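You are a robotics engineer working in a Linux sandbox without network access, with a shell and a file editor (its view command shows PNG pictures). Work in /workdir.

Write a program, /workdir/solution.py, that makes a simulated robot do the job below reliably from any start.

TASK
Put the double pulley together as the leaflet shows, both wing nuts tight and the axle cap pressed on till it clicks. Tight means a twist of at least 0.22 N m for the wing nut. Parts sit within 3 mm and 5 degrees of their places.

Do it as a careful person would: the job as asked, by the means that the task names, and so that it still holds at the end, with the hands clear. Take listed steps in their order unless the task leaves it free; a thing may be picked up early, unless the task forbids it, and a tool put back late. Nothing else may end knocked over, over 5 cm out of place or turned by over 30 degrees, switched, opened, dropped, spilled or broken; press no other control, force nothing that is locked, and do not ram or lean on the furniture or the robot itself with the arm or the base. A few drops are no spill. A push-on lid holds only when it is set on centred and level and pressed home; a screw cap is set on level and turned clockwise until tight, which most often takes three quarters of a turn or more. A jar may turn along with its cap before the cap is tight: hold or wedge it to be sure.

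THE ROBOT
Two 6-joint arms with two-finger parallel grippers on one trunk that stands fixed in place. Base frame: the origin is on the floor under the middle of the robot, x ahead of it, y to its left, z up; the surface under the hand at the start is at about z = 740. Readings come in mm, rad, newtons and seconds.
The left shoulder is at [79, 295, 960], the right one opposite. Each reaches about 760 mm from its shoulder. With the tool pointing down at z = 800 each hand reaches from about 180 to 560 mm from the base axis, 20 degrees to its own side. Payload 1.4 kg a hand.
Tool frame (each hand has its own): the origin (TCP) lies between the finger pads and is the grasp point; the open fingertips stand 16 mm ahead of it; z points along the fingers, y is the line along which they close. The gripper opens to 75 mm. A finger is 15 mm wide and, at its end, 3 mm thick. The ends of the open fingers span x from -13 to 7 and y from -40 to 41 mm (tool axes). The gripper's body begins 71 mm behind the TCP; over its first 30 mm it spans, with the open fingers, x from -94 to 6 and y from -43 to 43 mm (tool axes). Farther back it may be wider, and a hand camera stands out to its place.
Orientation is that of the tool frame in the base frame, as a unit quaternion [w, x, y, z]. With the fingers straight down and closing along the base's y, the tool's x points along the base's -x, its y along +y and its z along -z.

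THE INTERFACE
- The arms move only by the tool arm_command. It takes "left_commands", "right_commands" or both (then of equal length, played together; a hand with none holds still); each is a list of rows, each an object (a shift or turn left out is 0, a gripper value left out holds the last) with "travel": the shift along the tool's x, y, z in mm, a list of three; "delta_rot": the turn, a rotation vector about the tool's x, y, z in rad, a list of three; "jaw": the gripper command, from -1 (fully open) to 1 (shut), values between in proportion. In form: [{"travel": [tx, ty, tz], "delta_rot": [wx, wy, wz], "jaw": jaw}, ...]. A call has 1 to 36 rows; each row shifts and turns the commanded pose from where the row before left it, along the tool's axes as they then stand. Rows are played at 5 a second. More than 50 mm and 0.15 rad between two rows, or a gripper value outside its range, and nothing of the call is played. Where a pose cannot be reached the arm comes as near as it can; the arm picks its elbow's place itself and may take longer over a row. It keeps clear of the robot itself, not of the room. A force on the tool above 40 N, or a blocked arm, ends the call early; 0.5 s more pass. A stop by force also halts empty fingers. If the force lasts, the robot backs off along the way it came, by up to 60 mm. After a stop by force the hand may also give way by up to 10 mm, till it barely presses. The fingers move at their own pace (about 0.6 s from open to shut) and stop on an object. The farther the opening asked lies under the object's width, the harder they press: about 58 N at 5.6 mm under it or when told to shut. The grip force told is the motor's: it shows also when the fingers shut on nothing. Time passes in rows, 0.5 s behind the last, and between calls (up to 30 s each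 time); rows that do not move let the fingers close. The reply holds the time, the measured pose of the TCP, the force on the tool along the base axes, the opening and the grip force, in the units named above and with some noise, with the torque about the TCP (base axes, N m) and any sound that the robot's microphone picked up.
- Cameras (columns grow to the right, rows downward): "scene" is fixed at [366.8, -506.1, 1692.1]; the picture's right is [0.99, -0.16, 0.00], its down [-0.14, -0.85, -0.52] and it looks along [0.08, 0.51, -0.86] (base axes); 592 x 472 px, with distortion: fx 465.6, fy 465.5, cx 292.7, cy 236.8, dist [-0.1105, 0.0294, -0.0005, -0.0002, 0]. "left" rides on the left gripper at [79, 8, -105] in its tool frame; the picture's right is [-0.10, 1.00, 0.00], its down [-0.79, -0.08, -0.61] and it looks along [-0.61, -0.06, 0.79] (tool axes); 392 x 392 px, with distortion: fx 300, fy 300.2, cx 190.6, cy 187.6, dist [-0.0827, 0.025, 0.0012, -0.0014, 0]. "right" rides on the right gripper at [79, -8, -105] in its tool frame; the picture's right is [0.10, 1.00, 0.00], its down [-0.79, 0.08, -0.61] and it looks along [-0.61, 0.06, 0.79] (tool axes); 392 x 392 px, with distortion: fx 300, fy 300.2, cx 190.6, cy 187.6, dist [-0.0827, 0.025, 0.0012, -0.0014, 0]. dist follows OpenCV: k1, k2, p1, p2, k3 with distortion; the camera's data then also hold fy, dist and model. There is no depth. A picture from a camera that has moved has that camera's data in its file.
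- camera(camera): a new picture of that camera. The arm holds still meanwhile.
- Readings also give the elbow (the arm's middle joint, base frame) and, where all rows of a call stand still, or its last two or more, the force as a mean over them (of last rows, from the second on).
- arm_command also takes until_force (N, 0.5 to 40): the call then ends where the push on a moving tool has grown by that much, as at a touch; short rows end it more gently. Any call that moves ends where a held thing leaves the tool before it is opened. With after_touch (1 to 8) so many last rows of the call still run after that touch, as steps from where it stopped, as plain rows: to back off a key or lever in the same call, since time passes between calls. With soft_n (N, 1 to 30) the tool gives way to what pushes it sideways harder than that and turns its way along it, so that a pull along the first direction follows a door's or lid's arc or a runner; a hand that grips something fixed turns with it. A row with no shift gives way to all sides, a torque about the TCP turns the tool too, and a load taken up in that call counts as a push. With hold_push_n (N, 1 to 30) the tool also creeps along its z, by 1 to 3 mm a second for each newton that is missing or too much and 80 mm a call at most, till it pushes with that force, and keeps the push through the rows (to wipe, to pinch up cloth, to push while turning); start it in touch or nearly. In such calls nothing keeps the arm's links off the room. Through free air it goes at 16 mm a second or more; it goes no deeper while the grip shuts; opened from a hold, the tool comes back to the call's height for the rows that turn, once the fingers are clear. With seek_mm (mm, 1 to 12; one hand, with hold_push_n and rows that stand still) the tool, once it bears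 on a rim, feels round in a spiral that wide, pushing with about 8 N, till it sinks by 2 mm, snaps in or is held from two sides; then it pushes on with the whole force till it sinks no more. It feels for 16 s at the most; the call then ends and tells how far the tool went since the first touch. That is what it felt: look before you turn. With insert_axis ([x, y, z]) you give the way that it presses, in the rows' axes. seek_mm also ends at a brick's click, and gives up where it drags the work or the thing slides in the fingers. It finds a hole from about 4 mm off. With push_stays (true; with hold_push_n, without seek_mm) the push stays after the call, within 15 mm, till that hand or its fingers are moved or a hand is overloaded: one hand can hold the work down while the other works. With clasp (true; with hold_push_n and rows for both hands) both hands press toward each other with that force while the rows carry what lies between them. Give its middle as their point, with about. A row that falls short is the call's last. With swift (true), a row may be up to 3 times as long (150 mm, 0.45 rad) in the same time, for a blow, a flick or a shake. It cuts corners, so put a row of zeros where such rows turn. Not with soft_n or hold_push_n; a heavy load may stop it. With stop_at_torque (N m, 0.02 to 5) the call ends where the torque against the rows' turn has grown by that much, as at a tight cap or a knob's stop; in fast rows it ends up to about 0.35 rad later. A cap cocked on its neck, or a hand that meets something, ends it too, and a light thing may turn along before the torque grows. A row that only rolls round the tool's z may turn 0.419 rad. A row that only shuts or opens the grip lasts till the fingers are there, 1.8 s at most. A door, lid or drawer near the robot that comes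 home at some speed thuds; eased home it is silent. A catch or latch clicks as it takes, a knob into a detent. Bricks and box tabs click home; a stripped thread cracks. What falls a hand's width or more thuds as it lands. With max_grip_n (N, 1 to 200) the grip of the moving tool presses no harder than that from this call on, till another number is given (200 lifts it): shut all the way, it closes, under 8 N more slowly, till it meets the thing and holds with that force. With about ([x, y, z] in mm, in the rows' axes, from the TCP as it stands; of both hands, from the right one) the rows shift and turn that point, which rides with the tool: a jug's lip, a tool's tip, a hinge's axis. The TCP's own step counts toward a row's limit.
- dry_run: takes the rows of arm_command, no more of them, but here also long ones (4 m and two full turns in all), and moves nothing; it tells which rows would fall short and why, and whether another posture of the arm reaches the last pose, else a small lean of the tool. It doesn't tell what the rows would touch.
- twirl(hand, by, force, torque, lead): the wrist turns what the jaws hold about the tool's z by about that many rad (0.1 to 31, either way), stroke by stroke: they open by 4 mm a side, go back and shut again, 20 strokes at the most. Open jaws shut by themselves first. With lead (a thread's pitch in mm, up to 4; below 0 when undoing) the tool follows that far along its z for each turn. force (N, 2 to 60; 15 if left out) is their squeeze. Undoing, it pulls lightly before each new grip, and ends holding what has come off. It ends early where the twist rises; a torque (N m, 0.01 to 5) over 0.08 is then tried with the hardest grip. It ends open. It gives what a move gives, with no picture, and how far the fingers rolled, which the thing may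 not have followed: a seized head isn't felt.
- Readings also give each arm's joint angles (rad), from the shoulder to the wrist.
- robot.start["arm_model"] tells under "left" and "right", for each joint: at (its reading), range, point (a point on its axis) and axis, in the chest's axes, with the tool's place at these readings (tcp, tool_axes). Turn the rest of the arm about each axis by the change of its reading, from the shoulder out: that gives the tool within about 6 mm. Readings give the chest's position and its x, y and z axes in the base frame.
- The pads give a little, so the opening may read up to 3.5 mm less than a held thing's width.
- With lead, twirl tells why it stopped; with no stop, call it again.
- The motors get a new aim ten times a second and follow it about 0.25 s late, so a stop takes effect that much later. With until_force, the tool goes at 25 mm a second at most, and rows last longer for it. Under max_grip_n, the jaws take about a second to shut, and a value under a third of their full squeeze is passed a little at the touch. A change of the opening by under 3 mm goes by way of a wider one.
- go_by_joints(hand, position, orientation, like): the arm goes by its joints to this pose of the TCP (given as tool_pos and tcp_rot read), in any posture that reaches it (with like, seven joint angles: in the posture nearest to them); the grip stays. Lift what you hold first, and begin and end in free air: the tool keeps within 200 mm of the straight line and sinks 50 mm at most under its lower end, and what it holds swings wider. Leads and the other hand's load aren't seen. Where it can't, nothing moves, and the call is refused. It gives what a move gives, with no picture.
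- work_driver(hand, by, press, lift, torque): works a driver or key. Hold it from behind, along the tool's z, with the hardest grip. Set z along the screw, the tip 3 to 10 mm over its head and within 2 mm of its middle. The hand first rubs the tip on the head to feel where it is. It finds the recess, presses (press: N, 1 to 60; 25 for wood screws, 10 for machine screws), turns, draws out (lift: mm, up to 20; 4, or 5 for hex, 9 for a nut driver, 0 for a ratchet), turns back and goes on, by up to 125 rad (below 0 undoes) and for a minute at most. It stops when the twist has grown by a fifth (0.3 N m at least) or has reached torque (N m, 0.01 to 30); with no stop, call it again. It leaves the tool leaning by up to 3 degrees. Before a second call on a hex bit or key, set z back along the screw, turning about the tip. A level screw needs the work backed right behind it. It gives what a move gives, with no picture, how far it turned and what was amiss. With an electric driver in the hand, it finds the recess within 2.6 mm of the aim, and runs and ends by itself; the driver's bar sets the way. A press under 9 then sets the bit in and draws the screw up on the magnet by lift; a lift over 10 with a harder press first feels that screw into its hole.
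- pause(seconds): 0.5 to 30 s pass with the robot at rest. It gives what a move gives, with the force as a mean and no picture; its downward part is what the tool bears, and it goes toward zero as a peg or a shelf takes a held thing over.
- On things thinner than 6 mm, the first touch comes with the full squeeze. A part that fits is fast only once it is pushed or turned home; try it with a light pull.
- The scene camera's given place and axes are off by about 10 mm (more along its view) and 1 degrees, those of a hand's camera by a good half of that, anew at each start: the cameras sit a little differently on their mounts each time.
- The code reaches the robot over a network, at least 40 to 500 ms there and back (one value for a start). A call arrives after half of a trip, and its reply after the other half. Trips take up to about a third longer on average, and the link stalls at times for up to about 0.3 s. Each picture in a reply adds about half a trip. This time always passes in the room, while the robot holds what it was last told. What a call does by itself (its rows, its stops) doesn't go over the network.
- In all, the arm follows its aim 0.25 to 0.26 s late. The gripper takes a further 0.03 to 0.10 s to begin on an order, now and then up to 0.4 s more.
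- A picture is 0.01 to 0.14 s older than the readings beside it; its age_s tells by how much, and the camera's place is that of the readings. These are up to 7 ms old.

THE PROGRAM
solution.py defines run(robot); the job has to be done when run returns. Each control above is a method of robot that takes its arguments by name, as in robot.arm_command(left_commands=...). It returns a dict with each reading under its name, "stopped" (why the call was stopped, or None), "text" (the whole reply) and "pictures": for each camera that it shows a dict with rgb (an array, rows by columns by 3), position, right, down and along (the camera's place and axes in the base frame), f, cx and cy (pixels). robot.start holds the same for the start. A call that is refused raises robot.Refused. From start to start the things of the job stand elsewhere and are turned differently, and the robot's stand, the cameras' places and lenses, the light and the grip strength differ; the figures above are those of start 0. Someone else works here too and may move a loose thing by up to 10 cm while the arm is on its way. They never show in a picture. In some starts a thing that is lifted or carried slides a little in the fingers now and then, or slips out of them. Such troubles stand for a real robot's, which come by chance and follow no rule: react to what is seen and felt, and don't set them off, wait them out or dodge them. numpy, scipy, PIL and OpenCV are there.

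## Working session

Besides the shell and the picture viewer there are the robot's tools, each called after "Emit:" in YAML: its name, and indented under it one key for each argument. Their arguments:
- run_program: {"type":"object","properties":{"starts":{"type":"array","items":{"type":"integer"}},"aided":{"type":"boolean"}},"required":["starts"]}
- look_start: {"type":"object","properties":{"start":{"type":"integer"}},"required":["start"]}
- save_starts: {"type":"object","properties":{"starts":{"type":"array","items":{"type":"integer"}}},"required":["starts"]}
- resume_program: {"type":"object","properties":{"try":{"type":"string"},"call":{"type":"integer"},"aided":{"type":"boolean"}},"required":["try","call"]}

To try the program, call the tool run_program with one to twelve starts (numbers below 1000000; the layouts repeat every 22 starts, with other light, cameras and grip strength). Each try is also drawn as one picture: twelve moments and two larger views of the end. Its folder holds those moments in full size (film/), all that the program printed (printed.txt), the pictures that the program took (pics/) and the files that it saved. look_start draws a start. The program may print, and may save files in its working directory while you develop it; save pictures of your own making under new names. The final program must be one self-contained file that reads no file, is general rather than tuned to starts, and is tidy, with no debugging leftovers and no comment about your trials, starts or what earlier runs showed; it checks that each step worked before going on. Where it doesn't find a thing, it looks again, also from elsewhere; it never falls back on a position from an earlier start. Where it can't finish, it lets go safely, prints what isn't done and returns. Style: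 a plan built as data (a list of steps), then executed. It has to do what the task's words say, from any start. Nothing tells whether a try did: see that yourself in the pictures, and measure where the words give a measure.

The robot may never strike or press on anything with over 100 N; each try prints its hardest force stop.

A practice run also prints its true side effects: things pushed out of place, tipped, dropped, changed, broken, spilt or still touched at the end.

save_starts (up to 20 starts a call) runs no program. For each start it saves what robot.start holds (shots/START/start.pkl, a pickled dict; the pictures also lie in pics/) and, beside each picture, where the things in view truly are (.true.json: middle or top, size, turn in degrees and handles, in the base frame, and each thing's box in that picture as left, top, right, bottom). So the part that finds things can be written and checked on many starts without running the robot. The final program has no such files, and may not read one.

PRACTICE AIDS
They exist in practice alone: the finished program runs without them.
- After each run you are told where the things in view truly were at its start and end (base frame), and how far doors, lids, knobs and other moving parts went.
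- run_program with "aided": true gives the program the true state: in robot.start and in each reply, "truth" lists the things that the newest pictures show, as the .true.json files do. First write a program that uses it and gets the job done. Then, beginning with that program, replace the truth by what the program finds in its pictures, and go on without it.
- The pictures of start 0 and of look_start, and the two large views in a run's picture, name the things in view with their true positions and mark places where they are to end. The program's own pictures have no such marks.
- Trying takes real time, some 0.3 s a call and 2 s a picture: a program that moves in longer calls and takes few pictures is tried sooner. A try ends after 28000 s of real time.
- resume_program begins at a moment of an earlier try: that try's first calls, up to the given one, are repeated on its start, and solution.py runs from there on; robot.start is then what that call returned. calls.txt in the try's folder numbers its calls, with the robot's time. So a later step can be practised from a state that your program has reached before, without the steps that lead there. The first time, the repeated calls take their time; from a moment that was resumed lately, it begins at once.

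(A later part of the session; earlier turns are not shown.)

View /workdir/tmp/leaf.png

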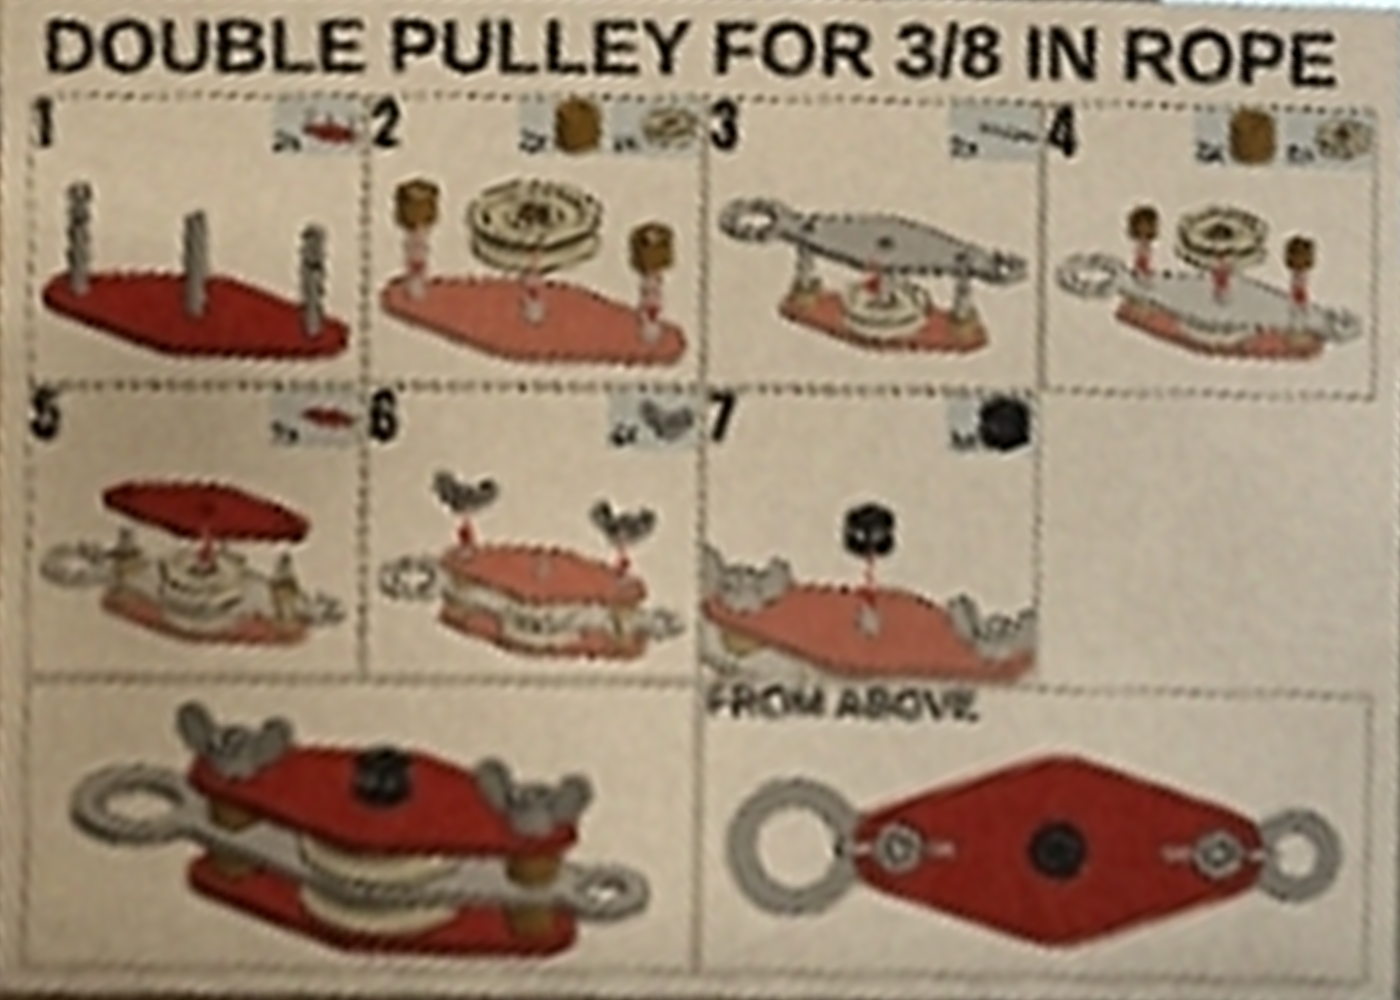

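Emit:
look_start:
  start: 4

```text
time: 0.0
left_tool_pos: [296.0, 157.7, 999.7]
left_tcp_rot: [0.003, 0.001, 1.0, 0.002]
left_force: [-0.6, -0.4, -0.3]
left_moment: [-0.01, 0.03, 0.01]
left_width: 75.0
left_gripper_force: 0.1
left_joint angles: [0.473, 0.159, 0.0, 1.576, 1.405, 1.578, 0.473]
left_elbow: [115.1, 272.1, 1220.9]
right_tool_pos: [309.3, -129.4, 960.2]
right_tcp_rot: [0.003, -0.001, 1.0, 0.0]
right_force: [0.4, 0.7, 1.8]
right_moment: [0.02, -0.02, -0.03]
right_width: 75.0
right_gripper_force: 0.1
right_joint angles: [0.529, 0.253, 0.0, 1.616, 1.265, 1.576, 0.527]
right_elbow: [134.1, -256.9, 1216.1]
chest position: [0.0, 0.2, 960.0]
chest axes: [[1.0, -0.0004, 0.0], [0.0004, 1.0, 0.0], [0.0, 0.0, 1.0]]
pictures: runs/003_start4/pics/000_scene.png, runs/003_start4/pics/000_right.png, runs/003_start4/pics/000_left.png
```

View /workdir/runs/003_start4/pics/000_scene.png

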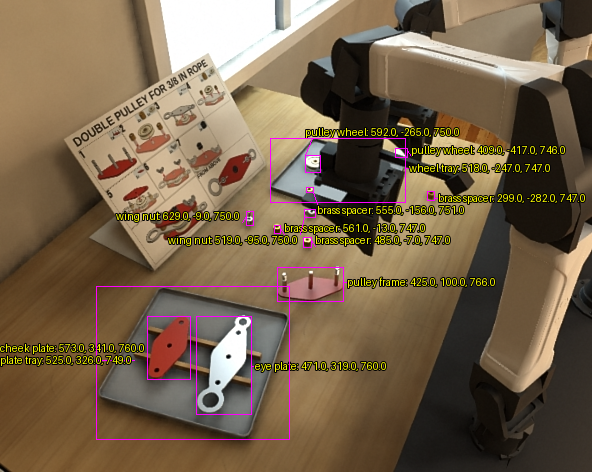

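```bash
cd /workdir; ls -R runs; python3 -c "
import pickle, numpy as np, cv2
from PIL import Image
ims=[]
for i in [0,1,2,3,4,5,6,7]:
    s=pickle.load(open(f'shots/{i}/start.pkl','rb'))
    ims.append(np.vstack([s['pictures']['left']['rgb'],s['pictures']['right']['rgb']]))
Image.fromarray(np.vstack([np.hstack(ims[:4]),np.hstack(ims[4:])])).save('tmp/h.png')
"
```

```text
runs:
003_start4

runs/003_start4:
pics

runs/003_start4/pics:
000_left.json
000_left.png
000_right.json
000_right.png
000_scene.json
000_scene.png
```

View /workdir/tmp/h.png

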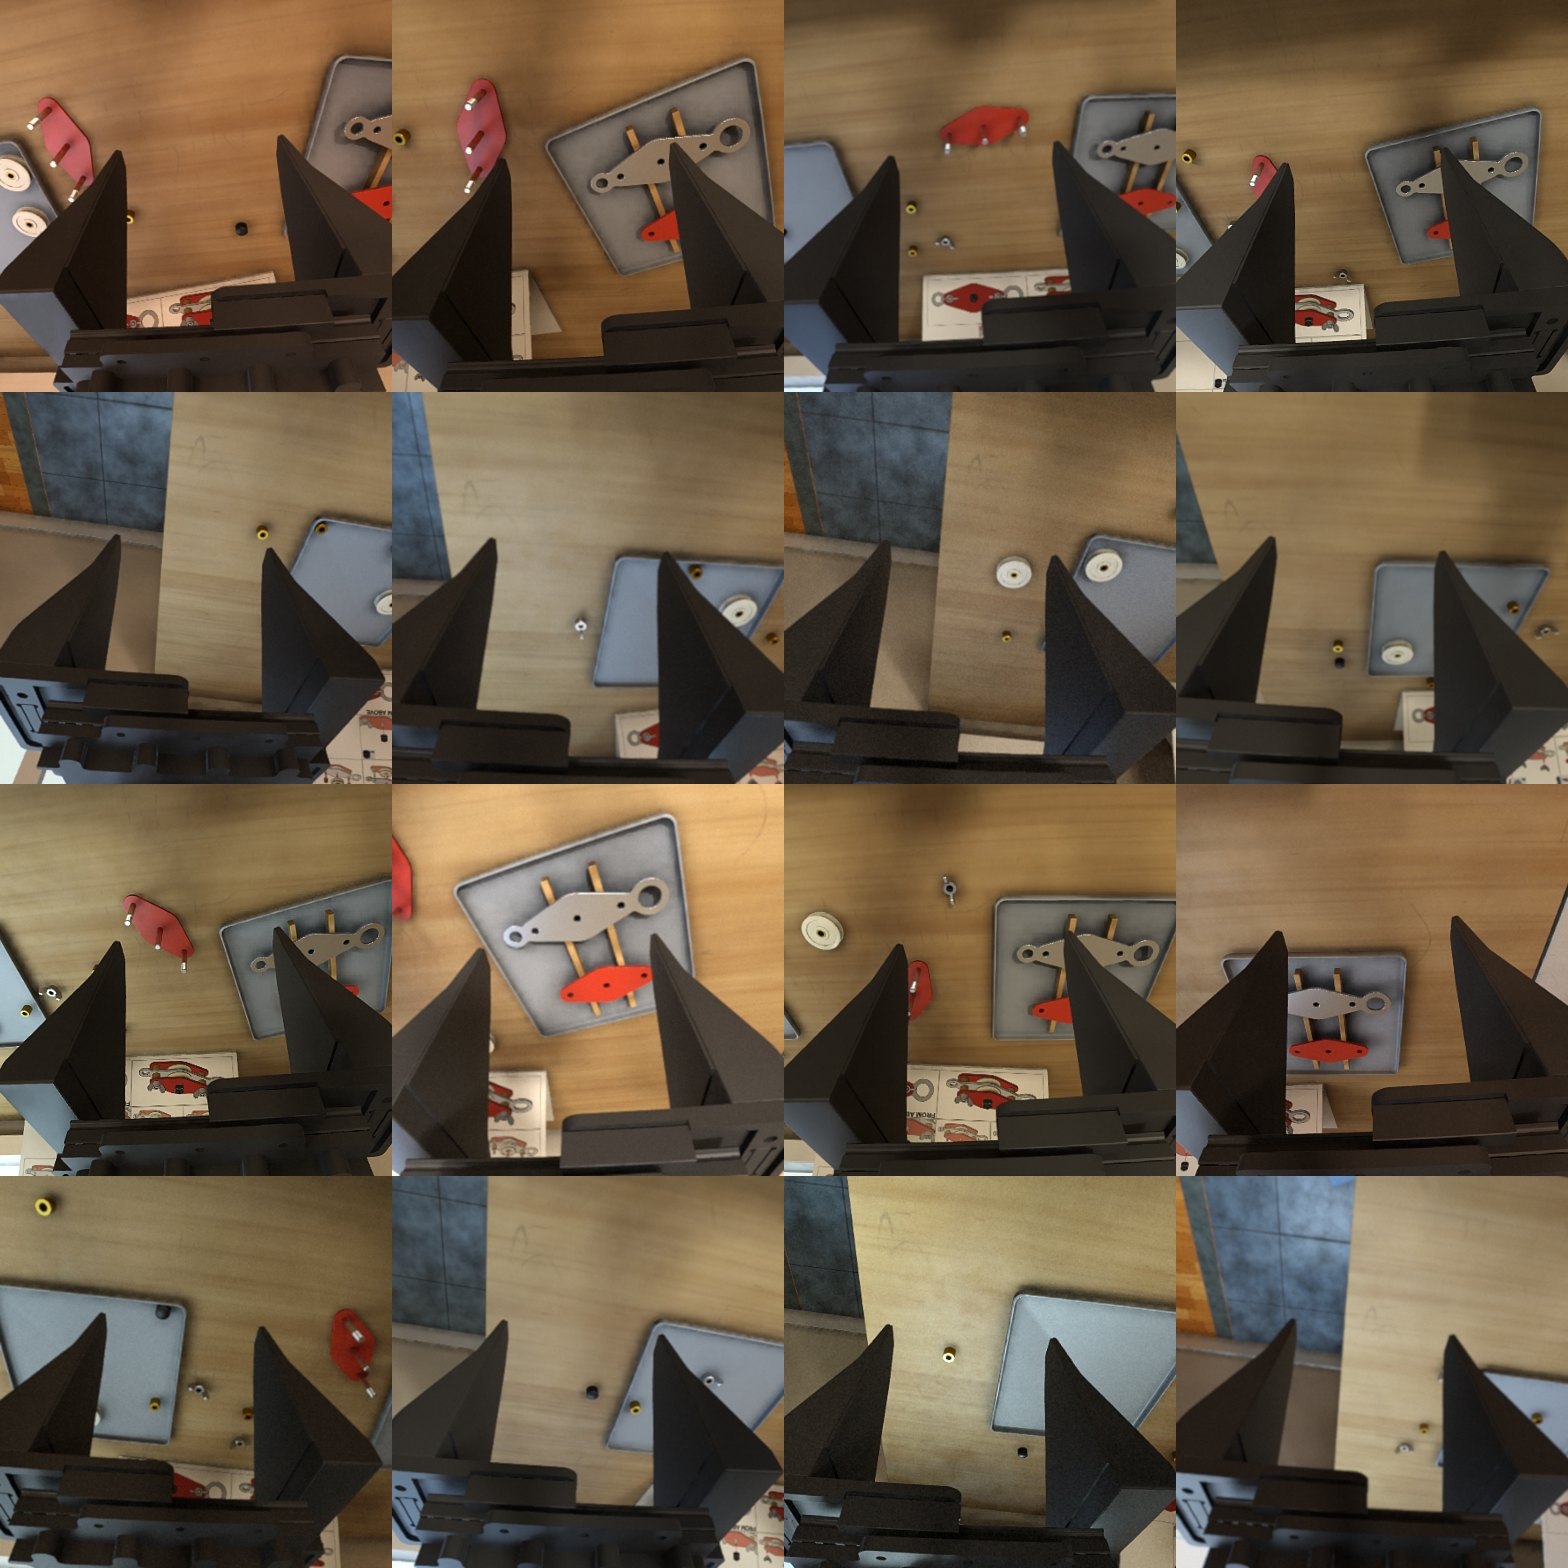

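```bash
cd /workdir; python3 -c "
import pickle, numpy as np
from scipy.spatial.transform import Rotation as Rot
np.set_printoptions(precision=3,suppress=True,linewidth=200)
for i in range(24):
    s=pickle.load(open(f'shots/{i}/start.pkl','rb'))
    for h in ['left','right']:
        q=s[h+'_tcp_rot']; R=Rot.from_quat([*q[1:],q[0]]).as_matrix(); p=np.array(s[h+'_tool_pos'])
        c=s['pictures'][h]
        print(i,h,R.T@(c['position']-p),R.T@c['along'],R.T@c['right'],c['f'],c['cx'],c['cy'],c['dist'], s['chest position'])
"
```

```text
0 left [  79.167    7.308 -104.422] [-0.61 -0.06  0.79] [-0.098  0.995 -0.   ] 300.0 190.6 187.6 [-0.083  0.025  0.001 -0.001  0.   ] [-0.1, 0.1, 960.0]
0 right [  78.214   -7.741 -104.881] [-0.609  0.059  0.791] [0.098 0.995 0.001] 300.0 190.6 187.6 [-0.083  0.025  0.001 -0.001  0.   ] [-0.1, 0.1, 960.0]
1 left [  79.353    7.337 -104.49 ] [-0.61  -0.06   0.791] [-0.098  0.995  0.   ] 300.0 190.6 187.6 [-0.083  0.025  0.001 -0.001  0.   ] [-0.1, 0.0, 960.2]
1 right [  78.681   -8.476 -104.914] [-0.609  0.058  0.791] [0.096 0.995 0.001] 300.0 190.6 187.6 [-0.083  0.025  0.001 -0.001  0.   ] [-0.1, 0.0, 960.2]
2 left [  79.217    8.105 -104.569] [-0.61  -0.059  0.79 ] [-0.096  0.995 -0.001] 300.0 190.6 187.6 [-0.083  0.025  0.001 -0.001  0.   ] [0.1, -0.0, 960.0]
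2 right [  79.664   -7.695 -104.752] [-0.609  0.062  0.791] [ 0.099  0.995 -0.002] 300.0 190.6 187.6 [-0.083  0.025  0.001 -0.001  0.   ] [0.1, -0.0, 960.0]
3 left [  79.081    7.557 -104.847] [-0.609 -0.06   0.791] [-0.097  0.995  0.001] 300.0 190.6 187.6 [-0.083  0.025  0.001 -0.001  0.   ] [0.3, 0.1, 960.1]
3 right [  79.231   -7.145 -105.07 ] [-0.609  0.059  0.791] [0.097 0.995 0.   ] 300.0 190.6 187.6 [-0.083  0.025  0.001 -0.001  0.   ] [0.3, 0.1, 960.1]
4 left [  79.489    7.858 -104.648] [-0.609 -0.059  0.791] [-0.098  0.995 -0.001] 300.0 190.6 187.6 [-0.083  0.025  0.001 -0.001  0.   ] [0.0, 0.2, 960.0]
4 right [  79.79    -8.24  -104.681] [-0.61   0.058  0.79 ] [0.096 0.995 0.001] 300.0 190.6 187.6 [-0.083  0.025  0.001 -0.001  0.   ] [0.0, 0.2, 960.0]
5 left [  79.142    7.152 -104.358] [-0.609 -0.057  0.791] [-0.096  0.995 -0.001] 300.0 190.6 187.6 [-0.083  0.025  0.001 -0.001  0.   ] [0.1, -0.1, 959.9]
5 right [  78.727   -7.599 -104.912] [-0.608  0.062  0.791] [ 0.1    0.995 -0.001] 300.0 190.6 187.6 [-0.083  0.025  0.001 -0.001  0.   ] [0.1, -0.1, 959.9]
6 left [  79.2      8.405 -104.689] [-0.609 -0.058  0.791] [-0.096  0.995 -0.001] 300.0 190.6 187.6 [-0.083  0.025  0.001 -0.001  0.   ] [-0.1, -0.0, 959.9]
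6 right [  80.205   -7.715 -105.002] [-0.61  0.06  0.79] [ 0.096  0.995 -0.001] 300.0 190.6 187.6 [-0.083  0.025  0.001 -0.001  0.   ] [-0.1, -0.0, 959.9]
7 left [  78.861    7.552 -104.689] [-0.611 -0.061  0.79 ] [-0.097  0.995  0.002] 300.0 190.6 187.6 [-0.083  0.025  0.001 -0.001  0.   ] [0.0, 0.1, 960.2]
7 right [  78.265   -7.406 -105.143] [-0.61   0.057  0.79 ] [0.097 0.995 0.003] 300.0 190.6 187.6 [-0.083  0.025  0.001 -0.001  0.   ] [0.0, 0.1, 960.2]
8 left [  78.917    7.995 -104.786] [-0.61 -0.06  0.79] [-0.097  0.995  0.001] 300.0 190.6 187.6 [-0.083  0.025  0.001 -0.001  0.   ] [-0.0, 0.1, 960.1]
8 right [  79.352   -7.044 -104.813] [-0.61   0.058  0.79 ] [0.097 0.995 0.001] 300.0 190.6 187.6 [-0.083  0.025  0.001 -0.001  0.   ] [-0.0, 0.1, 960.1]
9 left [  79.056    7.7   -104.796] [-0.609 -0.059  0.791] [-0.096  0.995 -0.   ] 300.0 190.6 187.6 [-0.083  0.025  0.001 -0.001  0.   ] [-0.0, 0.0, 959.8]
9 right [  79.173   -8.63  -104.812] [-0.61   0.062  0.79 ] [ 0.098  0.995 -0.002] 300.0 190.6 187.6 [-0.083  0.025  0.001 -0.001  0.   ] [-0.0, 0.0, 959.8]
10 left [  79.866    8.    -104.542] [-0.609 -0.06   0.791] [-0.1    0.995 -0.001] 300.0 190.6 187.6 [-0.083  0.025  0.001 -0.001  0.   ] [0.0, -0.0, 959.9]
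10 right [  79.666   -8.051 -104.636] [-0.609  0.06   0.791] [ 0.097  0.995 -0.001] 300.0 190.6 187.6 [-0.083  0.025  0.001 -0.001  0.   ] [0.0, -0.0, 959.9]
11 left [  79.001    8.399 -104.507] [-0.608 -0.059  0.792] [-0.099  0.995 -0.001] 300.0 190.6 187.6 [-0.083  0.025  0.001 -0.001  0.   ] [0.1, -0.0, 960.0]
11 right [  79.749   -7.069 -104.737] [-0.608  0.06   0.792] [ 0.097  0.995 -0.001] 300.0 190.6 187.6 [-0.083  0.025  0.001 -0.001  0.   ] [0.1, -0.0, 960.0]
12 left [  79.507    7.497 -104.54 ] [-0.61  -0.059  0.79 ] [-0.097  0.995 -0.001] 300.0 190.6 187.6 [-0.083  0.025  0.001 -0.001  0.   ] [-0.0, -0.1, 959.9]
12 right [  78.766   -8.467 -105.057] [-0.61   0.062  0.79 ] [ 0.098  0.995 -0.002] 300.0 190.6 187.6 [-0.083  0.025  0.001 -0.001  0.   ] [-0.0, -0.1, 959.9]
13 left [  79.286    7.163 -104.828] [-0.61  -0.058  0.79 ] [-0.096  0.995 -0.001] 300.0 190.6 187.6 [-0.083  0.025  0.001 -0.001  0.   ] [0.0, -0.0, 960.0]
13 right [  78.89    -8.161 -105.027] [-0.61   0.059  0.79 ] [0.097 0.995 0.001] 300.0 190.6 187.6 [-0.083  0.025  0.001 -0.001  0.   ] [0.0, -0.0, 960.0]
14 left [  78.882    8.218 -104.684] [-0.609 -0.06   0.791] [-0.098  0.995 -0.   ] 300.0 190.6 187.6 [-0.083  0.025  0.001 -0.001  0.   ] [0.1, -0.2, 959.9]
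14 right [  79.689   -6.868 -104.876] [-0.609  0.059  0.791] [0.096 0.995 0.001] 300.0 190.6 187.6 [-0.083  0.025  0.001 -0.001  0.   ] [0.1, -0.2, 959.9]
15 left [  79.534    7.935 -104.786] [-0.608 -0.06   0.792] [-0.098  0.995  0.001] 300.0 190.6 187.6 [-0.083  0.025  0.001 -0.001  0.   ] [-0.0, 0.1, 959.9]
15 right [  79.583   -8.221 -104.768] [-0.608  0.059  0.791] [0.098 0.995 0.001] 300.0 190.6 187.6 [-0.083  0.025  0.001 -0.001  0.   ] [-0.0, 0.1, 959.9]
16 left [  79.79     7.948 -104.465] [-0.609 -0.06   0.791] [-0.096  0.995  0.001] 300.0 190.6 187.6 [-0.083  0.025  0.001 -0.001  0.   ] [-0.0, -0.0, 959.7]
16 right [  79.581   -8.149 -104.724] [-0.609  0.058  0.791] [0.098 0.995 0.002] 300.0 190.6 187.6 [-0.083  0.025  0.001 -0.001  0.   ] [-0.0, -0.0, 959.7]
17 left [  79.043    8.192 -104.633] [-0.608 -0.059  0.792] [-0.097  0.995 -0.001] 300.0 190.6 187.6 [-0.083  0.025  0.001 -0.001  0.   ] [-0.1, -0.0, 960.0]
17 right [  79.429   -7.369 -105.054] [-0.607  0.06   0.792] [ 0.097  0.995 -0.001] 300.0 190.6 187.6 [-0.083  0.025  0.001 -0.001  0.   ] [-0.1, -0.0, 960.0]
18 left [  78.583    8.025 -104.369] [-0.608 -0.061  0.791] [-0.097  0.995  0.002] 300.0 190.6 187.6 [-0.083  0.025  0.001 -0.001  0.   ] [-0.1, 0.0, 959.9]
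18 right [  78.878   -7.259 -104.806] [-0.609  0.059  0.791] [0.096 0.995 0.   ] 300.0 190.6 187.6 [-0.083  0.025  0.001 -0.001  0.   ] [-0.1, 0.0, 959.9]
19 left [  78.942    7.547 -104.607] [-0.61 -0.06  0.79] [-0.097  0.995  0.001] 300.0 190.6 187.6 [-0.083  0.025  0.001 -0.001  0.   ] [-0.0, -0.1, 960.1]
19 right [  78.61    -7.313 -105.008] [-0.609  0.059  0.791] [0.098 0.995 0.001] 300.0 190.6 187.6 [-0.083  0.025  0.001 -0.001  0.   ] [-0.0, -0.1, 960.1]
20 left [  79.629    8.285 -104.749] [-0.61  -0.059  0.79 ] [-0.097  0.995 -0.001] 300.0 190.6 187.6 [-0.083  0.025  0.001 -0.001  0.   ] [0.0, 0.1, 960.0]
20 right [  80.4     -7.364 -104.562] [-0.61   0.058  0.79 ] [0.096 0.995 0.001] 300.0 190.6 187.6 [-0.083  0.025  0.001 -0.001  0.   ] [0.0, 0.1, 960.0]
21 left [  79.587    7.936 -104.569] [-0.609 -0.06   0.791] [-0.096  0.995  0.001] 300.0 190.6 187.6 [-0.083  0.025  0.001 -0.001  0.   ] [-0.0, 0.1, 959.9]
21 right [  79.638   -8.182 -104.947] [-0.608  0.061  0.792] [ 0.1    0.995 -0.   ] 300.0 190.6 187.6 [-0.083  0.025  0.001 -0.001  0.   ] [-0.0, 0.1, 959.9]
22 left [  78.983    7.583 -104.448] [-0.609 -0.06   0.791] [-0.097  0.995  0.001] 300.0 190.6 187.6 [-0.083  0.025  0.001 -0.001  0.   ] [-0.0, 0.2, 960.1]
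22 right [  79.076   -6.873 -104.83 ] [-0.609  0.057  0.791] [0.096 0.995 0.002] 300.0 190.6 187.6 [-0.083  0.025  0.001 -0.001  0.   ] [-0.0, 0.2, 960.1]
23 left [  79.467    7.333 -104.57 ] [-0.608 -0.06   0.791] [-0.095  0.995  0.002] 300.0 190.6 187.6 [-0.083  0.025  0.001 -0.001  0.   ] [-0.1, -0.0, 960.1]
23 right [  78.378   -8.286 -104.704] [-0.607  0.06   0.792] [0.099 0.995 0.   ] 300.0 190.6 187.6 [-0.083  0.025  0.001 -0.001  0.   ] [-0.1, -0.0, 960.1]
```

```bash
cd /workdir; mkdir -p dev; cat > dev/base0.py <<'EOF'
import pickle, time, os
import numpy as np, cv2
from scipy.spatial.transform import Rotation as Rot
np.set_printoptions(precision=2,suppress=True,linewidth=200)
def qR(q): return Rot.from_quat([*q[1:],q[0]]).as_matrix()
def rv(v): return Rot.from_rotvec(v).as_matrix()
def lg(R): return Rot.from_matrix(R).as_rotvec()
DOWN=np.diag([-1.,1,-1])
def Rz(a): return rv([0,0,np.radians(a)])
def Ry(a): return rv([0,np.radians(a),0])
def Rx(a): return rv([np.radians(a),0,0])
LOG=[]
class B:
    def __init__(s,robot):
        s.r=robot; s.last=robot.start
        s.cmd={h:s.pose(h) for h in ('left','right')}
        LOG.append(('start',None,robot.start))
    def pose(s,h): return np.array(s.last[h+'_tool_pos']),qR(s.last[h+'_tcp_rot'])
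    def call(s,name,**k):
        t=time.time()
        r=getattr(s.r,name)(**k)
        LOG.append((name,k,r))
        if 'left_tool_pos' in r: s.last=r
        return r
    def rows(s,h,p,R,step=30,ang=0.12,jaw=None,frm=None):
        p0,R0=frm or s.cmd[h]
        w=lg(R0.T@R); d=np.array(p)-p0
        n=max(1,int(np.ceil(max(np.linalg.norm(d)/step,np.linalg.norm(w)/ang))))
        out=[]
        for i in range(n):
            Ri=R0@rv(w*i/n)
            row={'travel':(Ri.T@d/n).tolist(),'delta_rot':(w/n).tolist()}
            if jaw is not None: row['jaw']=jaw
            out.append(row)
        return out
    def move(s,h,p,R,step=30,jaw=None,frm=None,**k):
        rows=s.rows(h,p,R,step,jaw=jaw,frm=frm)
        r=s.call('arm_command',**{h+'_commands':rows},**k)
        s.cmd[h]=(np.array(p,float),R)
        pm,Rm=s.pose(h)
        print(h,'to',np.array(p),'err',pm-p,'deg',np.degrees(lg(Rm@R.T)),'F',r[h+'_force'],'stop',r['stopped'],'t',r['time'],list(r.get('pictures',{})))
        return r
def save(name='log.pkl'):
    pickle.dump(LOG,open(name,'wb'))
EOF
cat > dev/e1.py <<'EOF'
def run(robot):
    print(os.getcwd(), os.listdir('.'))
    b=B(robot)
    print(robot.start['truth'])
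    try:
        r=b.move('left',[330,150,900],DOWN); print(r['text']); print(r.keys())
        for i in range(2):
            r=b.call('arm_command',left_commands=[{}]); print(b.pose('left')[0], r['time'])
        print(r['text'])
        for i in range(6):
            b.move('left',b.cmd['left'][0]+[2,0,0],DOWN)
        for i in range(6):
            b.move('left',b.cmd['left'][0]+[-2,0,0],DOWN)
        for i in range(6):
            b.move('left',b.cmd['left'][0]+[0,2,0],DOWN)
        for i in range(6):
            b.move('left',b.cmd['left'][0]+[0,-2,0],DOWN)
        for i in range(6):
            b.move('left',b.cmd['left'][0]+[0,0,2],DOWN)
        for i in range(6):
            b.move('left',b.cmd['left'][0]+[0,0,-2],DOWN)
        b.move('left',[420,30,830],DOWN)
        r=b.call('camera',camera='left'); print(r['text'], r.keys())
        b.move('left',[440,30,820],DOWN)
        r=b.call('camera',camera='left')
        b.move('left',[440,30,820],Rz(-60)@DOWN)
        r=b.call('camera',camera='left')
        b.move('left',[440,30,820],Rz(-90)@DOWN)
        r=b.call('camera',camera='left')
        for j in (0.5,0,-0.5,1,-1):
            b.move('left',[440,30,820],Rz(-90)@DOWN,jaw=j)
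            r=b.call('camera',camera='left'); print(r.get('left_width'))
        b.move('left',[440,30,900],DOWN)
        b.move('left',[480,450,900],DOWN)
        b.move('left',[480,450,800],DOWN)
        r=b.call('camera',camera='left')
        b.move('right',[470,-70,900],DOWN)
        b.move('right',[470,-70,800],DOWN)
        r=b.call('camera',camera='right')
        b.move('right',[425,-130,790],DOWN)
        r=b.call('camera',camera='right')
        b.move('right',[405,-255,790],DOWN)
        r=b.call('camera',camera='right')
        b.move('right',[405,-255,900],DOWN)
    finally:
        save()
EOF
cat dev/base0.py dev/e1.py > solution.py
```

```text
(no output)
```

Emit:
run_program:
  starts: [0]
  aided: true

```text
start 0: the program ran to its end; ended at 66 s after 69 calls; force stops 0; side effects: none; picture: runs/004_start0/film.png
truly, at the start (base frame, mm): pulley frame middle [412.0, 30.0, 766.0], turned -177.0 degrees; pulley wheel middle [523.0, -76.0, 750.0], turned 42.0 degrees; cheek plate middle [552.0, 434.0, 760.0], turned -102.0 degrees; eye plate middle [450.0, 457.0, 760.0], turned -102.0 degrees; brass spacer middle [403.0, -255.0, 751.0], turned 84.0 degrees; brass spacer middle [536.0, 76.0, 747.0], turned -2.0 degrees; pulley wheel middle [436.0, -58.0, 750.0], turned -102.0 degrees; brass spacer middle [727.0, -213.0, 747.0], turned 64.0 degrees; brass spacer middle [429.0, -331.0, 747.0], turned -45.0 degrees; wing nut middle [522.0, 9.0, 750.0], turned -27.0 degrees; wing nut middle [420.0, -130.0, 754.0], turned -161.0 degrees; axle cap middle [585.0, 237.0, 747.0], turned -179.0 degrees; plate tray middle [503.0, 441.0, 749.0], turned -102.0 degrees; wheel tray middle [518.0, -147.0, 747.0], turned -90.0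 degrees
truly, at the end (base frame, mm): pulley frame middle [412.0, 30.0, 766.0], turned -177.0 degrees; pulley wheel middle [523.0, -76.0, 750.0], turned 42.0 degrees; cheek plate middle [552.0, 434.0, 760.0], turned -102.0 degrees; eye plate middle [450.0, 457.0, 760.0], turned -102.0 degrees; brass spacer middle [403.0, -255.0, 751.0], turned 84.0 degrees; brass spacer middle [536.0, 76.0, 747.0], turned -2.0 degrees; pulley wheel middle [436.0, -58.0, 750.0], turned -102.0 degrees; brass spacer middle [727.0, -213.0, 747.0], turned 64.0 degrees; brass spacer middle [429.0, -331.0, 747.0], turned -45.0 degrees; wing nut middle [522.0, 9.0, 750.0], turned -27.0 degrees; wing nut middle [420.0, -130.0, 754.0], turned -161.0 degrees; axle cap middle [585.0, 237.0, 747.0], turned -179.0 degrees; plate tray middle [503.0, 441.0, 749.0], turned -102.0 degrees; wheel tray middle [518.0, -147.0, 747.0], turned -90.0 degrees
0.11 -0.11] F [-0.4, 0.2, 0.4] stop None t 28.9 []
left to [330. 150. 908.] err [ 0.4  0.8 -0.4] deg [ 0.11  0.11 -0.11] F [0.8, 0.6, -0.1] stop None t 29.8 []
left to [330. 150. 906.] err [-0.3  1.6 -0.1] deg [0.11 0.23 0.  ] F [0.0, 0.0, -0.7] stop None t 30.6 []
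left to [330. 150. 904.] err [0.2 1.1 1. ] deg [0.11 0.11 0.  ] F [-0.1, -0.6, 0.3] stop None t 31.5 []
left to [330. 150. 902.] err [-0.2  1.2  1.4] deg [ 0.11  0.   -0.11] F [0.7, -0.4, -0.5] stop None t 32.3 []
left to [330. 150. 900.] err [-0.6  1.   1.8] deg [ 0.11  0.   -0.11] F [0.2, 0.2, 0.7] stop None t 33.1 []
left to [420  30 830] err [-1.3  2.1  1.3] deg [-0.34 -0.34 -0.11] F [-2.3, 2.1, -0.3] stop None t 35.0 []
taken dict_keys(['stopped', 'text', 'taken', 'truth', 'pictures'])
left to [440  30 820] err [-1.1 -0.9  1.7] deg [-0.34 -0.34 -0.11] F [-3.3, 1.6, 0.1] stop None t 36.0 []
left to [440  30 820] err [-0.9  2.4 -3.7] deg [0.07 0.35 0.16] F [2.7, -1.9, 0.0] stop None t 38.6 []
left to [440  30 820] err [-1.3  2.7 -4.6] deg [0.41 0.41 0.32] F [-0.2, -1.5, 0.0] stop None t 40.5 []
left to [440  30 820] err [-0.3  2.4 -3.5] deg [0.32 0.32 0.16] F [1.1, 0.3, 0.2] stop None t 41.9 []
None
left to [440  30 820] err [-0.5  2.  -3.2] deg [0.41 0.24 0.16] F [-0.7, 0.8, 0.6] stop None t 43.2 []
None
left to [440  30 820] err [-0.7  2.  -3.5] deg [0.4  0.24 0.08] F [0.2, 0.4, 0.6] stop None t 44.4 []
None
left to [440  30 820] err [-0.4  1.7 -2.4] deg [ 0.24  0.08 -0.  ] F [0.3, -0.2, -0.6] stop None t 45.8 []
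None
left to [440  30 820] err [-0.6  0.7 -1.9] deg [ 0.24  0.08 -0.  ] F [0.1, -0.1, -1.1] stop None t 47.4 []
None
left to [440  30 900] err [ 8.7 -5.8 -7.1] deg [-1.6  -2.75 -0.11] F [3.3, -1.7, -0.2] stop None t 51.2 []
left to [480 450 900] err [ 0.5  1.2 -0.1] deg [ 0.92 -0.23  0.  ] F [-2.5, -1.4, -0.4] stop None t 54.8 []
left to [480 450 800] err [0.6 0.5 2.1] deg [ 0.8   0.23 -0.11] F [0.0, 1.1, 0.4] stop None t 56.3 []
right to [470 -70 900] err [-10.6 -16.1  -0.5] deg [-0.69  1.15 -0.11] F [0.9, 0.0, 0.7] stop None t 59.9 []
right to [470 -70 800] err [ -7.8 -13.9   2.6] deg [-0.11 -0.23 -0.11] F [-2.8, -1.4, -0.2] stop None t 61.4 []
right to [ 425 -130  790] err [ -8.2 -13.2  -1.1] deg [-0.34  0.23 -0.23] F [1.4, 0.8, -1.2] stop None t 62.8 []
right to [ 405 -255  790] err [ -7.  -13.5  -0.2] deg [-0.46  0.34 -0.34] F [1.2, 0.3, -0.3] stop None t 64.6 []
right to [ 405 -255  900] err [ -8.3 -14.2  -2.6] deg [-0.46  0.23 -0.23] F [-2.3, -0.1, -1.2] stop None t 66.3 []
```

```bash
cd /workdir; ls -R runs/004_start0 | head -60; cut -c1-600 runs/004_start0/printed.txt; head -20 runs/004_start0/calls.txt | cut -c1-300
```

```text
runs/004_start0:
calls.txt
film
film.png
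log.pkl
pics
printed.txt
solution.py

runs/004_start0/film:
00_0s.png
01_5s.png
02_10s.png
03_21s.png
04_26s.png
05_31s.png
06_36s.png
07_42s.png
08_47s.png
09_60s.png
10_66s.png
11_66s.png

runs/004_start0/pics:
000_left.json
000_left.png
000_right.json
000_right.png
000_scene.json
000_scene.png
047_left.json
047_left.png
050_left.json
050_left.png
052_left.json
052_left.png
054_left.json
054_left.png
057_left.json
057_left.png
059_left.json
059_left.png
061_left.json
061_left.png
063_left.json
063_left.png
066_left.json
066_left.png
071_left.json
071_left.png
075_right.json
075_right.png
077_right.json
077_right.png
079_right.json
079_right.png
/workdir/runs/004_start0 ['.link', 'solution.py', 'printed.txt', 'pics']
[{'name': 'pulley frame', 'centre': [412.0, 30.0, 766.0], 'size': [128.0, 59.0, 52.0], 'yaw': -177.0, 'tilt': 0, 'foot_top_z': [740.0, 792.0]}, {'name': 'pulley wheel', 'centre': [523.0, -76.0, 750.0], 'size': [52.0, 52.0, 13.0], 'yaw': 42.0, 'tilt': 0, 'foot_top_z': [744.0, 757.0]}, {'name': 'cheek plate', 'centre': [552.0, 434.0, 760.0], 'size': [128.0, 59.0, 4.0], 'yaw': -102.0, 'tilt': 0, 'foot_top_z': [758.0, 762.0]}, {'name': 'eye plate', 'centre': [450.0, 457.0, 760.0], 'size': [191.0, 59.0, 4.0], 'yaw': -102.0, 'tilt': 0, 'foot_top_z': [758.0, 762.0]}, {'name': 'brass spacer', 'centre'
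left to [330 150 900] err [1.2 0.1 1.3] deg [ 0.   -0.46  0.  ] F [0.3, -0.3, 0.5] stop None t 1.2 []
time: 1.2
left_tool_pos: [331.2, 150.1, 901.3]
left_tcp_rot: [0.004, 0.0, 1.0, 0.0]
left_force: [0.3, -0.3, 0.5]
left_moment: [-0.01, 0.03, 0.0]
left_width: 75.0
left_gripper_force: 0.1
left_joint angles: [0.445, 0.326, 0.0, 1.758, 1.051, 1.573, 0.443]
left_elbow: [154.1, 255.1, 1210.0]
right_tool_pos: [293.1, -420.0, 1001.4]
right_tcp_rot: [0.003, 0.003, 1.0, -0.012]
right_force: [0.1, 0.1, -0.5]
right_moment: [0.01, 0.03, -0.02]
right_width: 75.0
right_gripper_force: 0.2
right_joint angles: [-0.398, 0.103, 0.0, 1.632, 1.393, 1.592, -0.391]
right_elbow: [103.0, -318.0, 1222.9]
left joints allow a turn about the tool's z of: [2.618, -1.571]
chest position: [-0.1, 0.1, 960.0]
chest axes: [[1.0, 0.0, 0.0], [0.0, 1.0, 0.0], [0.0, 0.0, 1.0]]
dict_keys(['stopped', 'text', 'time', 'left_tool_pos', 'left_tcp_rot', 'left_force', 'left_moment', 'left_width', 'left_gripper_force', 'left_joint angles', 'left_elbow', 'right_tool_pos', 'right_tcp_rot', 'right_force', 'right_moment', 'right_width', 'right_gripper_force', 'right_joint angles', 'right_elbow', "left joints allow a turn about the tool's z of", 'chest position', 'chest axes', 'truth', 'pictures'])
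[330.8 150.1 901.4] 2.0
[330.8 150.1 901.3] 2.9
time: 2.9
left_tool_pos: [330.8, 150.1, 901.3]
left_tcp_rot: [0.003, 0.0, 1.0, 0.0]
left_force: [-0.7, -0.4, 0.0]
left_mean force: [0.11, 0.1, 0.13]
left_moment: [-0.02, -0.03, -0.01]
left_width: 75.0
left_gripper_force: 0.0
left_joint angles: [0.445, 0.326, 0.0, 1.758, 1.052, 1.573, 0.445]
left_elbow: [155.2, 255.0, 1210.0]
right_tool_pos: [293.1, -420.0, 1001.4]
right_tcp_rot: [0.003, 0.003, 1.0, -0.012]
right_force: [-0.8, -0.7, -0.6]
right_mean force: [0.45, 0.03, -0.16]
right_moment: [0.0, -0.01, 0.01]
right_width: 75.0
right_gripper_force: 0.0
right_joint angles: [-0.398, 0.103, 0.0, 1.632, 1.393, 1.592, -0.391]
right_elbow: [103.0, -318.0, 1222.9]
left joints allow a turn about the tool's z of: [2.618, -1.571]
chest position: [-0.1, 0.1, 960.0]
chest axes: [[1.0, 0.0, 0.0], [0.0, 1.0, 0.0], [0.0, 0.0, 1.0]]
left to [332. 150. 900.] err [-1.   0.6 -0.1] deg [0.11 0.   0.  ] F [-1.1, 1.1, -0.1] stop None t 3.7 []
left to [334. 150. 900.] err [-0.8  0.3  0.6] deg [ 0.11 -0.11  0.11] F [-1.4, 0.8, 0.0] stop None t 4.5 []
left to [336. 150. 900.] err [-0.3 -0.5  0.9] deg [ 0.   -0.34  0.11] F [-0.7, 1.0, -0.5] stop None t 5.4 []
left to [338. 150. 900.] err [-0.6 -1.   0.4] deg [-0.11 -0.46  0.11] F [-0.6, -1.3, 0.5] stop None t 6.2 []
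left to [340. 150. 900.] err [-0.9 -1.4  0.9] deg [-0.11 -0.46  0.11] F [-0.9, 0.7, -0.3] stop None t 7.0 []
left to [342. 150. 900.] err [-1.7 -1.3  0.9] deg [-0.11 -0.46  0.11] F [-0.2, -0.8, 0.1] stop None t 7.9 []
left to [340. 150. 900.] err [ 0.3 -1.6  1. ] deg [-0.11 -0.46  0.11] F [-0.1, -0.3, -0.4] stop None t 8.7 []
left to [338. 150. 900.] err [ 0.1 -0.3 -0.5] deg [0.   0.   0.11] F [-1.4, 0.5, -0.5] stop None t 9.5 []
left to [336. 150. 900.] err [ 1.8 -1.  -0.6] deg [ 0.   -0.11  0.  ] F [1.1, -1.2, 0.7] stop None t 10.4 []
left to [334. 150. 900.] err [ 0.8  0.  -1.3] deg [0.23 0.23 0.  ] F [1.6, 0.1, -0.9] stop None t 11.2 []
left to [332. 150. 900.] err [ 0.3  1.3 -0.5] deg [ 0.23  0.23 -0.11] F [0.7, -0.3, 0.0] stop None t 12.1 []
left to [330. 150. 900.] err [ 1.3  1.1 -0.4] deg [ 0.23  0.23 -0.11] F [1.0, -0.6, 0.4] stop None t 12.9 []
left to [330. 152. 900.] err [ 0.2  0.6 -0.7] deg [0.34 0.34 0.  ] F [1.1, -0.1, 0.1] stop None t 13.7 []
left to [330. 154. 900.] err [-0.8  0.1 -1.5] deg [0.34 0.34 0.  ] F [-0.1, 0.3, 0.5] stop None t 14.6 []
left to [330. 156. 900.] err [-0.8 -0.3 -1.4] deg [0.34 0.46 0.  ] F [0.3, -0.6, 0.3] stop None t 15.4 []
left to [330. 158. 900.] err [-1.6  0.5 -1.4] deg [0.34 0.46 0.  ] F [1.1, -1.3, 0.3] stop None t 16.2 []
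left to [330. 160. 900.] err [-2.1  0.7 -1.4] deg [0.34 0.57 0.  ] F [-0.5, 0.3, 0.2] stop None t 17.1 []
left to [330. 162. 900.] err [-1.2  0.3 -1.3] deg [0.34 0.46 0.  ] F [-0.2, 0.3, 0.4] stop None t 17.9 []
left to [330. 160. 900.] err [-1.9  1.  -1.4] deg [ 0.46  0.57 -0.23] F [-0.5, 0.2, -0.3] stop None t 18.8 []
left to [330. 158. 900.] err [-2.2  2.3 -1.4] deg [ 0.46  0.57 -0.11] F [-0.4, 0.4, -0.9] stop None t 19.6 []
left to [330. 156. 900.] err [-0.6  2.4 -0.9] deg [ 0.23  0.23 -0.11] F [-0.4, 0.3, 0.5] stop None t 20.6 []
left to [330. 154. 900.] err [-0.3  2.8  0.3] deg [ 0.11  0.11 -0.23] F [-0.6, 1.0, -0.2] stop None t 21.4 []
left to [330. 152. 900.] err [-1.1  2.5  0.1] deg [ 0.11  0.11 -0.23] F [-1.4, 0.6, 0.3] stop None t 22.2 []
left to [330. 150. 900.] err [-2.3  2.  -0.3] deg [ 0.23  0.23 -0.11] F [-2.0, 0.9, -0.6] stop None t 23.1 []
left to [330. 150. 902.] err [-1.2  0.9 -1.1] deg [ 0.11  0.11 -0.11] F [-1.5, 1.3, -0.9] stop None t 23.9 []
left to [330. 150. 904.] err [-0.6  1.  -2. ] deg [ 0.11  0.   -0.11] F [-0.3, 1.2, 0.8] stop None t 24.7 []
left to [330. 150. 906.] err [ 0.2  0.5 -1.7] deg [ 0.   -0.11 -0.11] F [-0.1, -0.3, 0.3] stop None t 25.6 []
left to [330. 150. 908.] err [-1.1  1.1 -2.8] deg [ 0.23  0.23 -0.11] F [-0.2, -0.1, 0.0] stop None t 26.4 []
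left to [330. 150. 910.] err [ 0.   2.3 -3.2] deg [0.23 0.23 0.11] F [0.9, -0.3, -0.4] stop None t 27.2 []
left to [330. 150. 912.] err [-0.1  1.  -4.1] deg [ 0.23  0.23 -0.11] F [-0.2, 0.5, -0.7] stop None t 28.1 []
left to [330. 150. 910.] err [ 0.4  0.5 -2.5] deg [ 0.11  0.11 -0.11] F [-0.4, 0.2, 0.4] stop None t 28.9 []
left to [330. 150. 908.] err [ 0.4  0.8 -0.4] deg [ 0.11  0.11 -0.11] F [0.8, 0.6, -0.1] stop None t 29.8 []
left to [330. 150. 906.] err [-0.3  1.6 -0.1] deg [0.11 0.23 0.  ] F [0.0, 0.0, -0.7] stop None t 30.6 []
left to [330. 150. 904.] err [0.2 1.1 1. ] deg [0.11 0.11 0.  ] F [-0.1, -0.6, 0.3] stop None t 31.5 []
left to [330. 150. 902.] err [-0.2  1.2  1.4] deg [ 0.11  0.   -0.11] F [0.7, -0.4, -0.5] stop None t 32.3 []
left to [330. 150. 900.] err [-0.6  1.   1.8] deg [ 0.11  0.   -0.11] F [0.2, 0.2, 0.7] stop None t 33.1 []
left to [420  30 830] err [-1.3  2.1  1.3] deg [-0.34 -0.34 -0.11] F [-2.3, 2.1, -0.3] stop None t 35.0 []
taken dict_keys(['stopped', 'text', 'taken', 'truth', 'pictures'])
left to [440  30 820] err [-1.1 -0.9  1.7] deg [-0.34 -0.34 -0.11] F [-3.3, 1.6, 0.1] stop None t 36.0 []
left to [440  30 820] err [-0.9  2.4 -3.7] deg [0.07 0.35 0.16] F [2.7, -1.9, 0.0] stop None t 38.6 []
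left to [440  30 820] err [-1.3  2.7 -4.6] deg [0.41 0.41 0.32] F [-0.2, -1.5, 0.0] stop None t 40.5 []
left to [440  30 820] err [-0.3  2.4 -3.5] deg [0.32 0.32 0.16] F [1.1, 0.3, 0.2] stop None t 41.9 []
None
left to [440  30 820] err [-0.5  2.  -3.2] deg [0.41 0.24 0.16] F [-0.7, 0.8, 0.6] stop None t 43.2 []
None
left to [440  30 820] err [-0.7  2.  -3.5] deg [0.4  0.24 0.08] F [0.2, 0.4, 0.6] stop None t 44.4 []
None
left to [440  30 820] err [-0.4  1.7 -2.4] deg [ 0.24  0.08 -0.  ] F [0.3, -0.2, -0.6] stop None t 45.8 []
None
left to [440  30 820] err [-0.6  0.7 -1.9] deg [ 0.24  0.08 -0.  ] F [0.1, -0.1, -1.1] stop None t 47.4 []
None
left to [440  30 900] err [ 8.7 -5.8 -7.1] deg [-1.6  -2.75 -0.11] F [3.3, -1.7, -0.2] stop None t 51.2 []
left to [480 450 900] err [ 0.5  1.2 -0.1] deg [ 0.92 -0.23  0.  ] F [-2.5, -1.4, -0.4] stop None t 54.8 []
left to [480 450 800] err [0.6 0.5 2.1] deg [ 0.8   0.23 -0.11] F [0.0, 1.1, 0.4] stop None t 56.3 []
right to [470 -70 900] err [-10.6 -16.1  -0.5] deg [-0.69  1.15 -0.11] F [0.9, 0.0, 0.7] stop None t 59.9 []
right to [470 -70 800] err [ -7.8 -13.9   2.6] deg [-0.11 -0.23 -0.11] F [-2.8, -1.4, -0.2] stop None t 61.4 []
right to [ 425 -130  790] err [ -8.2 -13.2  -1.1] deg [-0.34  0.23 -0.23] F [1.4, 0.8, -1.2] stop None t 62.8 []
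right to [ 405 -255  790] err [ -7.  -13.5  -0.2] deg [-0.46  0.34 -0.34] F [1.2, 0.3, -0.3] stop None t 64.6 []
right to [ 405 -255  900] err [ -8.3 -14.2  -2.6] deg [-0.46  0.23 -0.23] F [-2.3, -0.1, -1.2] stop None t 66.3 []
1 1.2 s arm_command
2 2.0 s arm_command
3 2.9 s arm_command
4 3.7 s arm_command
5 4.5 s arm_command
6 5.4 s arm_command
7 6.2 s arm_command
8 7.0 s arm_command
9 7.9 s arm_command
10 8.7 s arm_command
11 9.5 s arm_command
12 10.4 s arm_command
13 11.2 s arm_command
14 12.1 s arm_command
15 12.9 s arm_command
16 13.7 s arm_command
17 14.6 s arm_command
18 15.4 s arm_command
19 16.2 s arm_command
20 17.1 s arm_command
```

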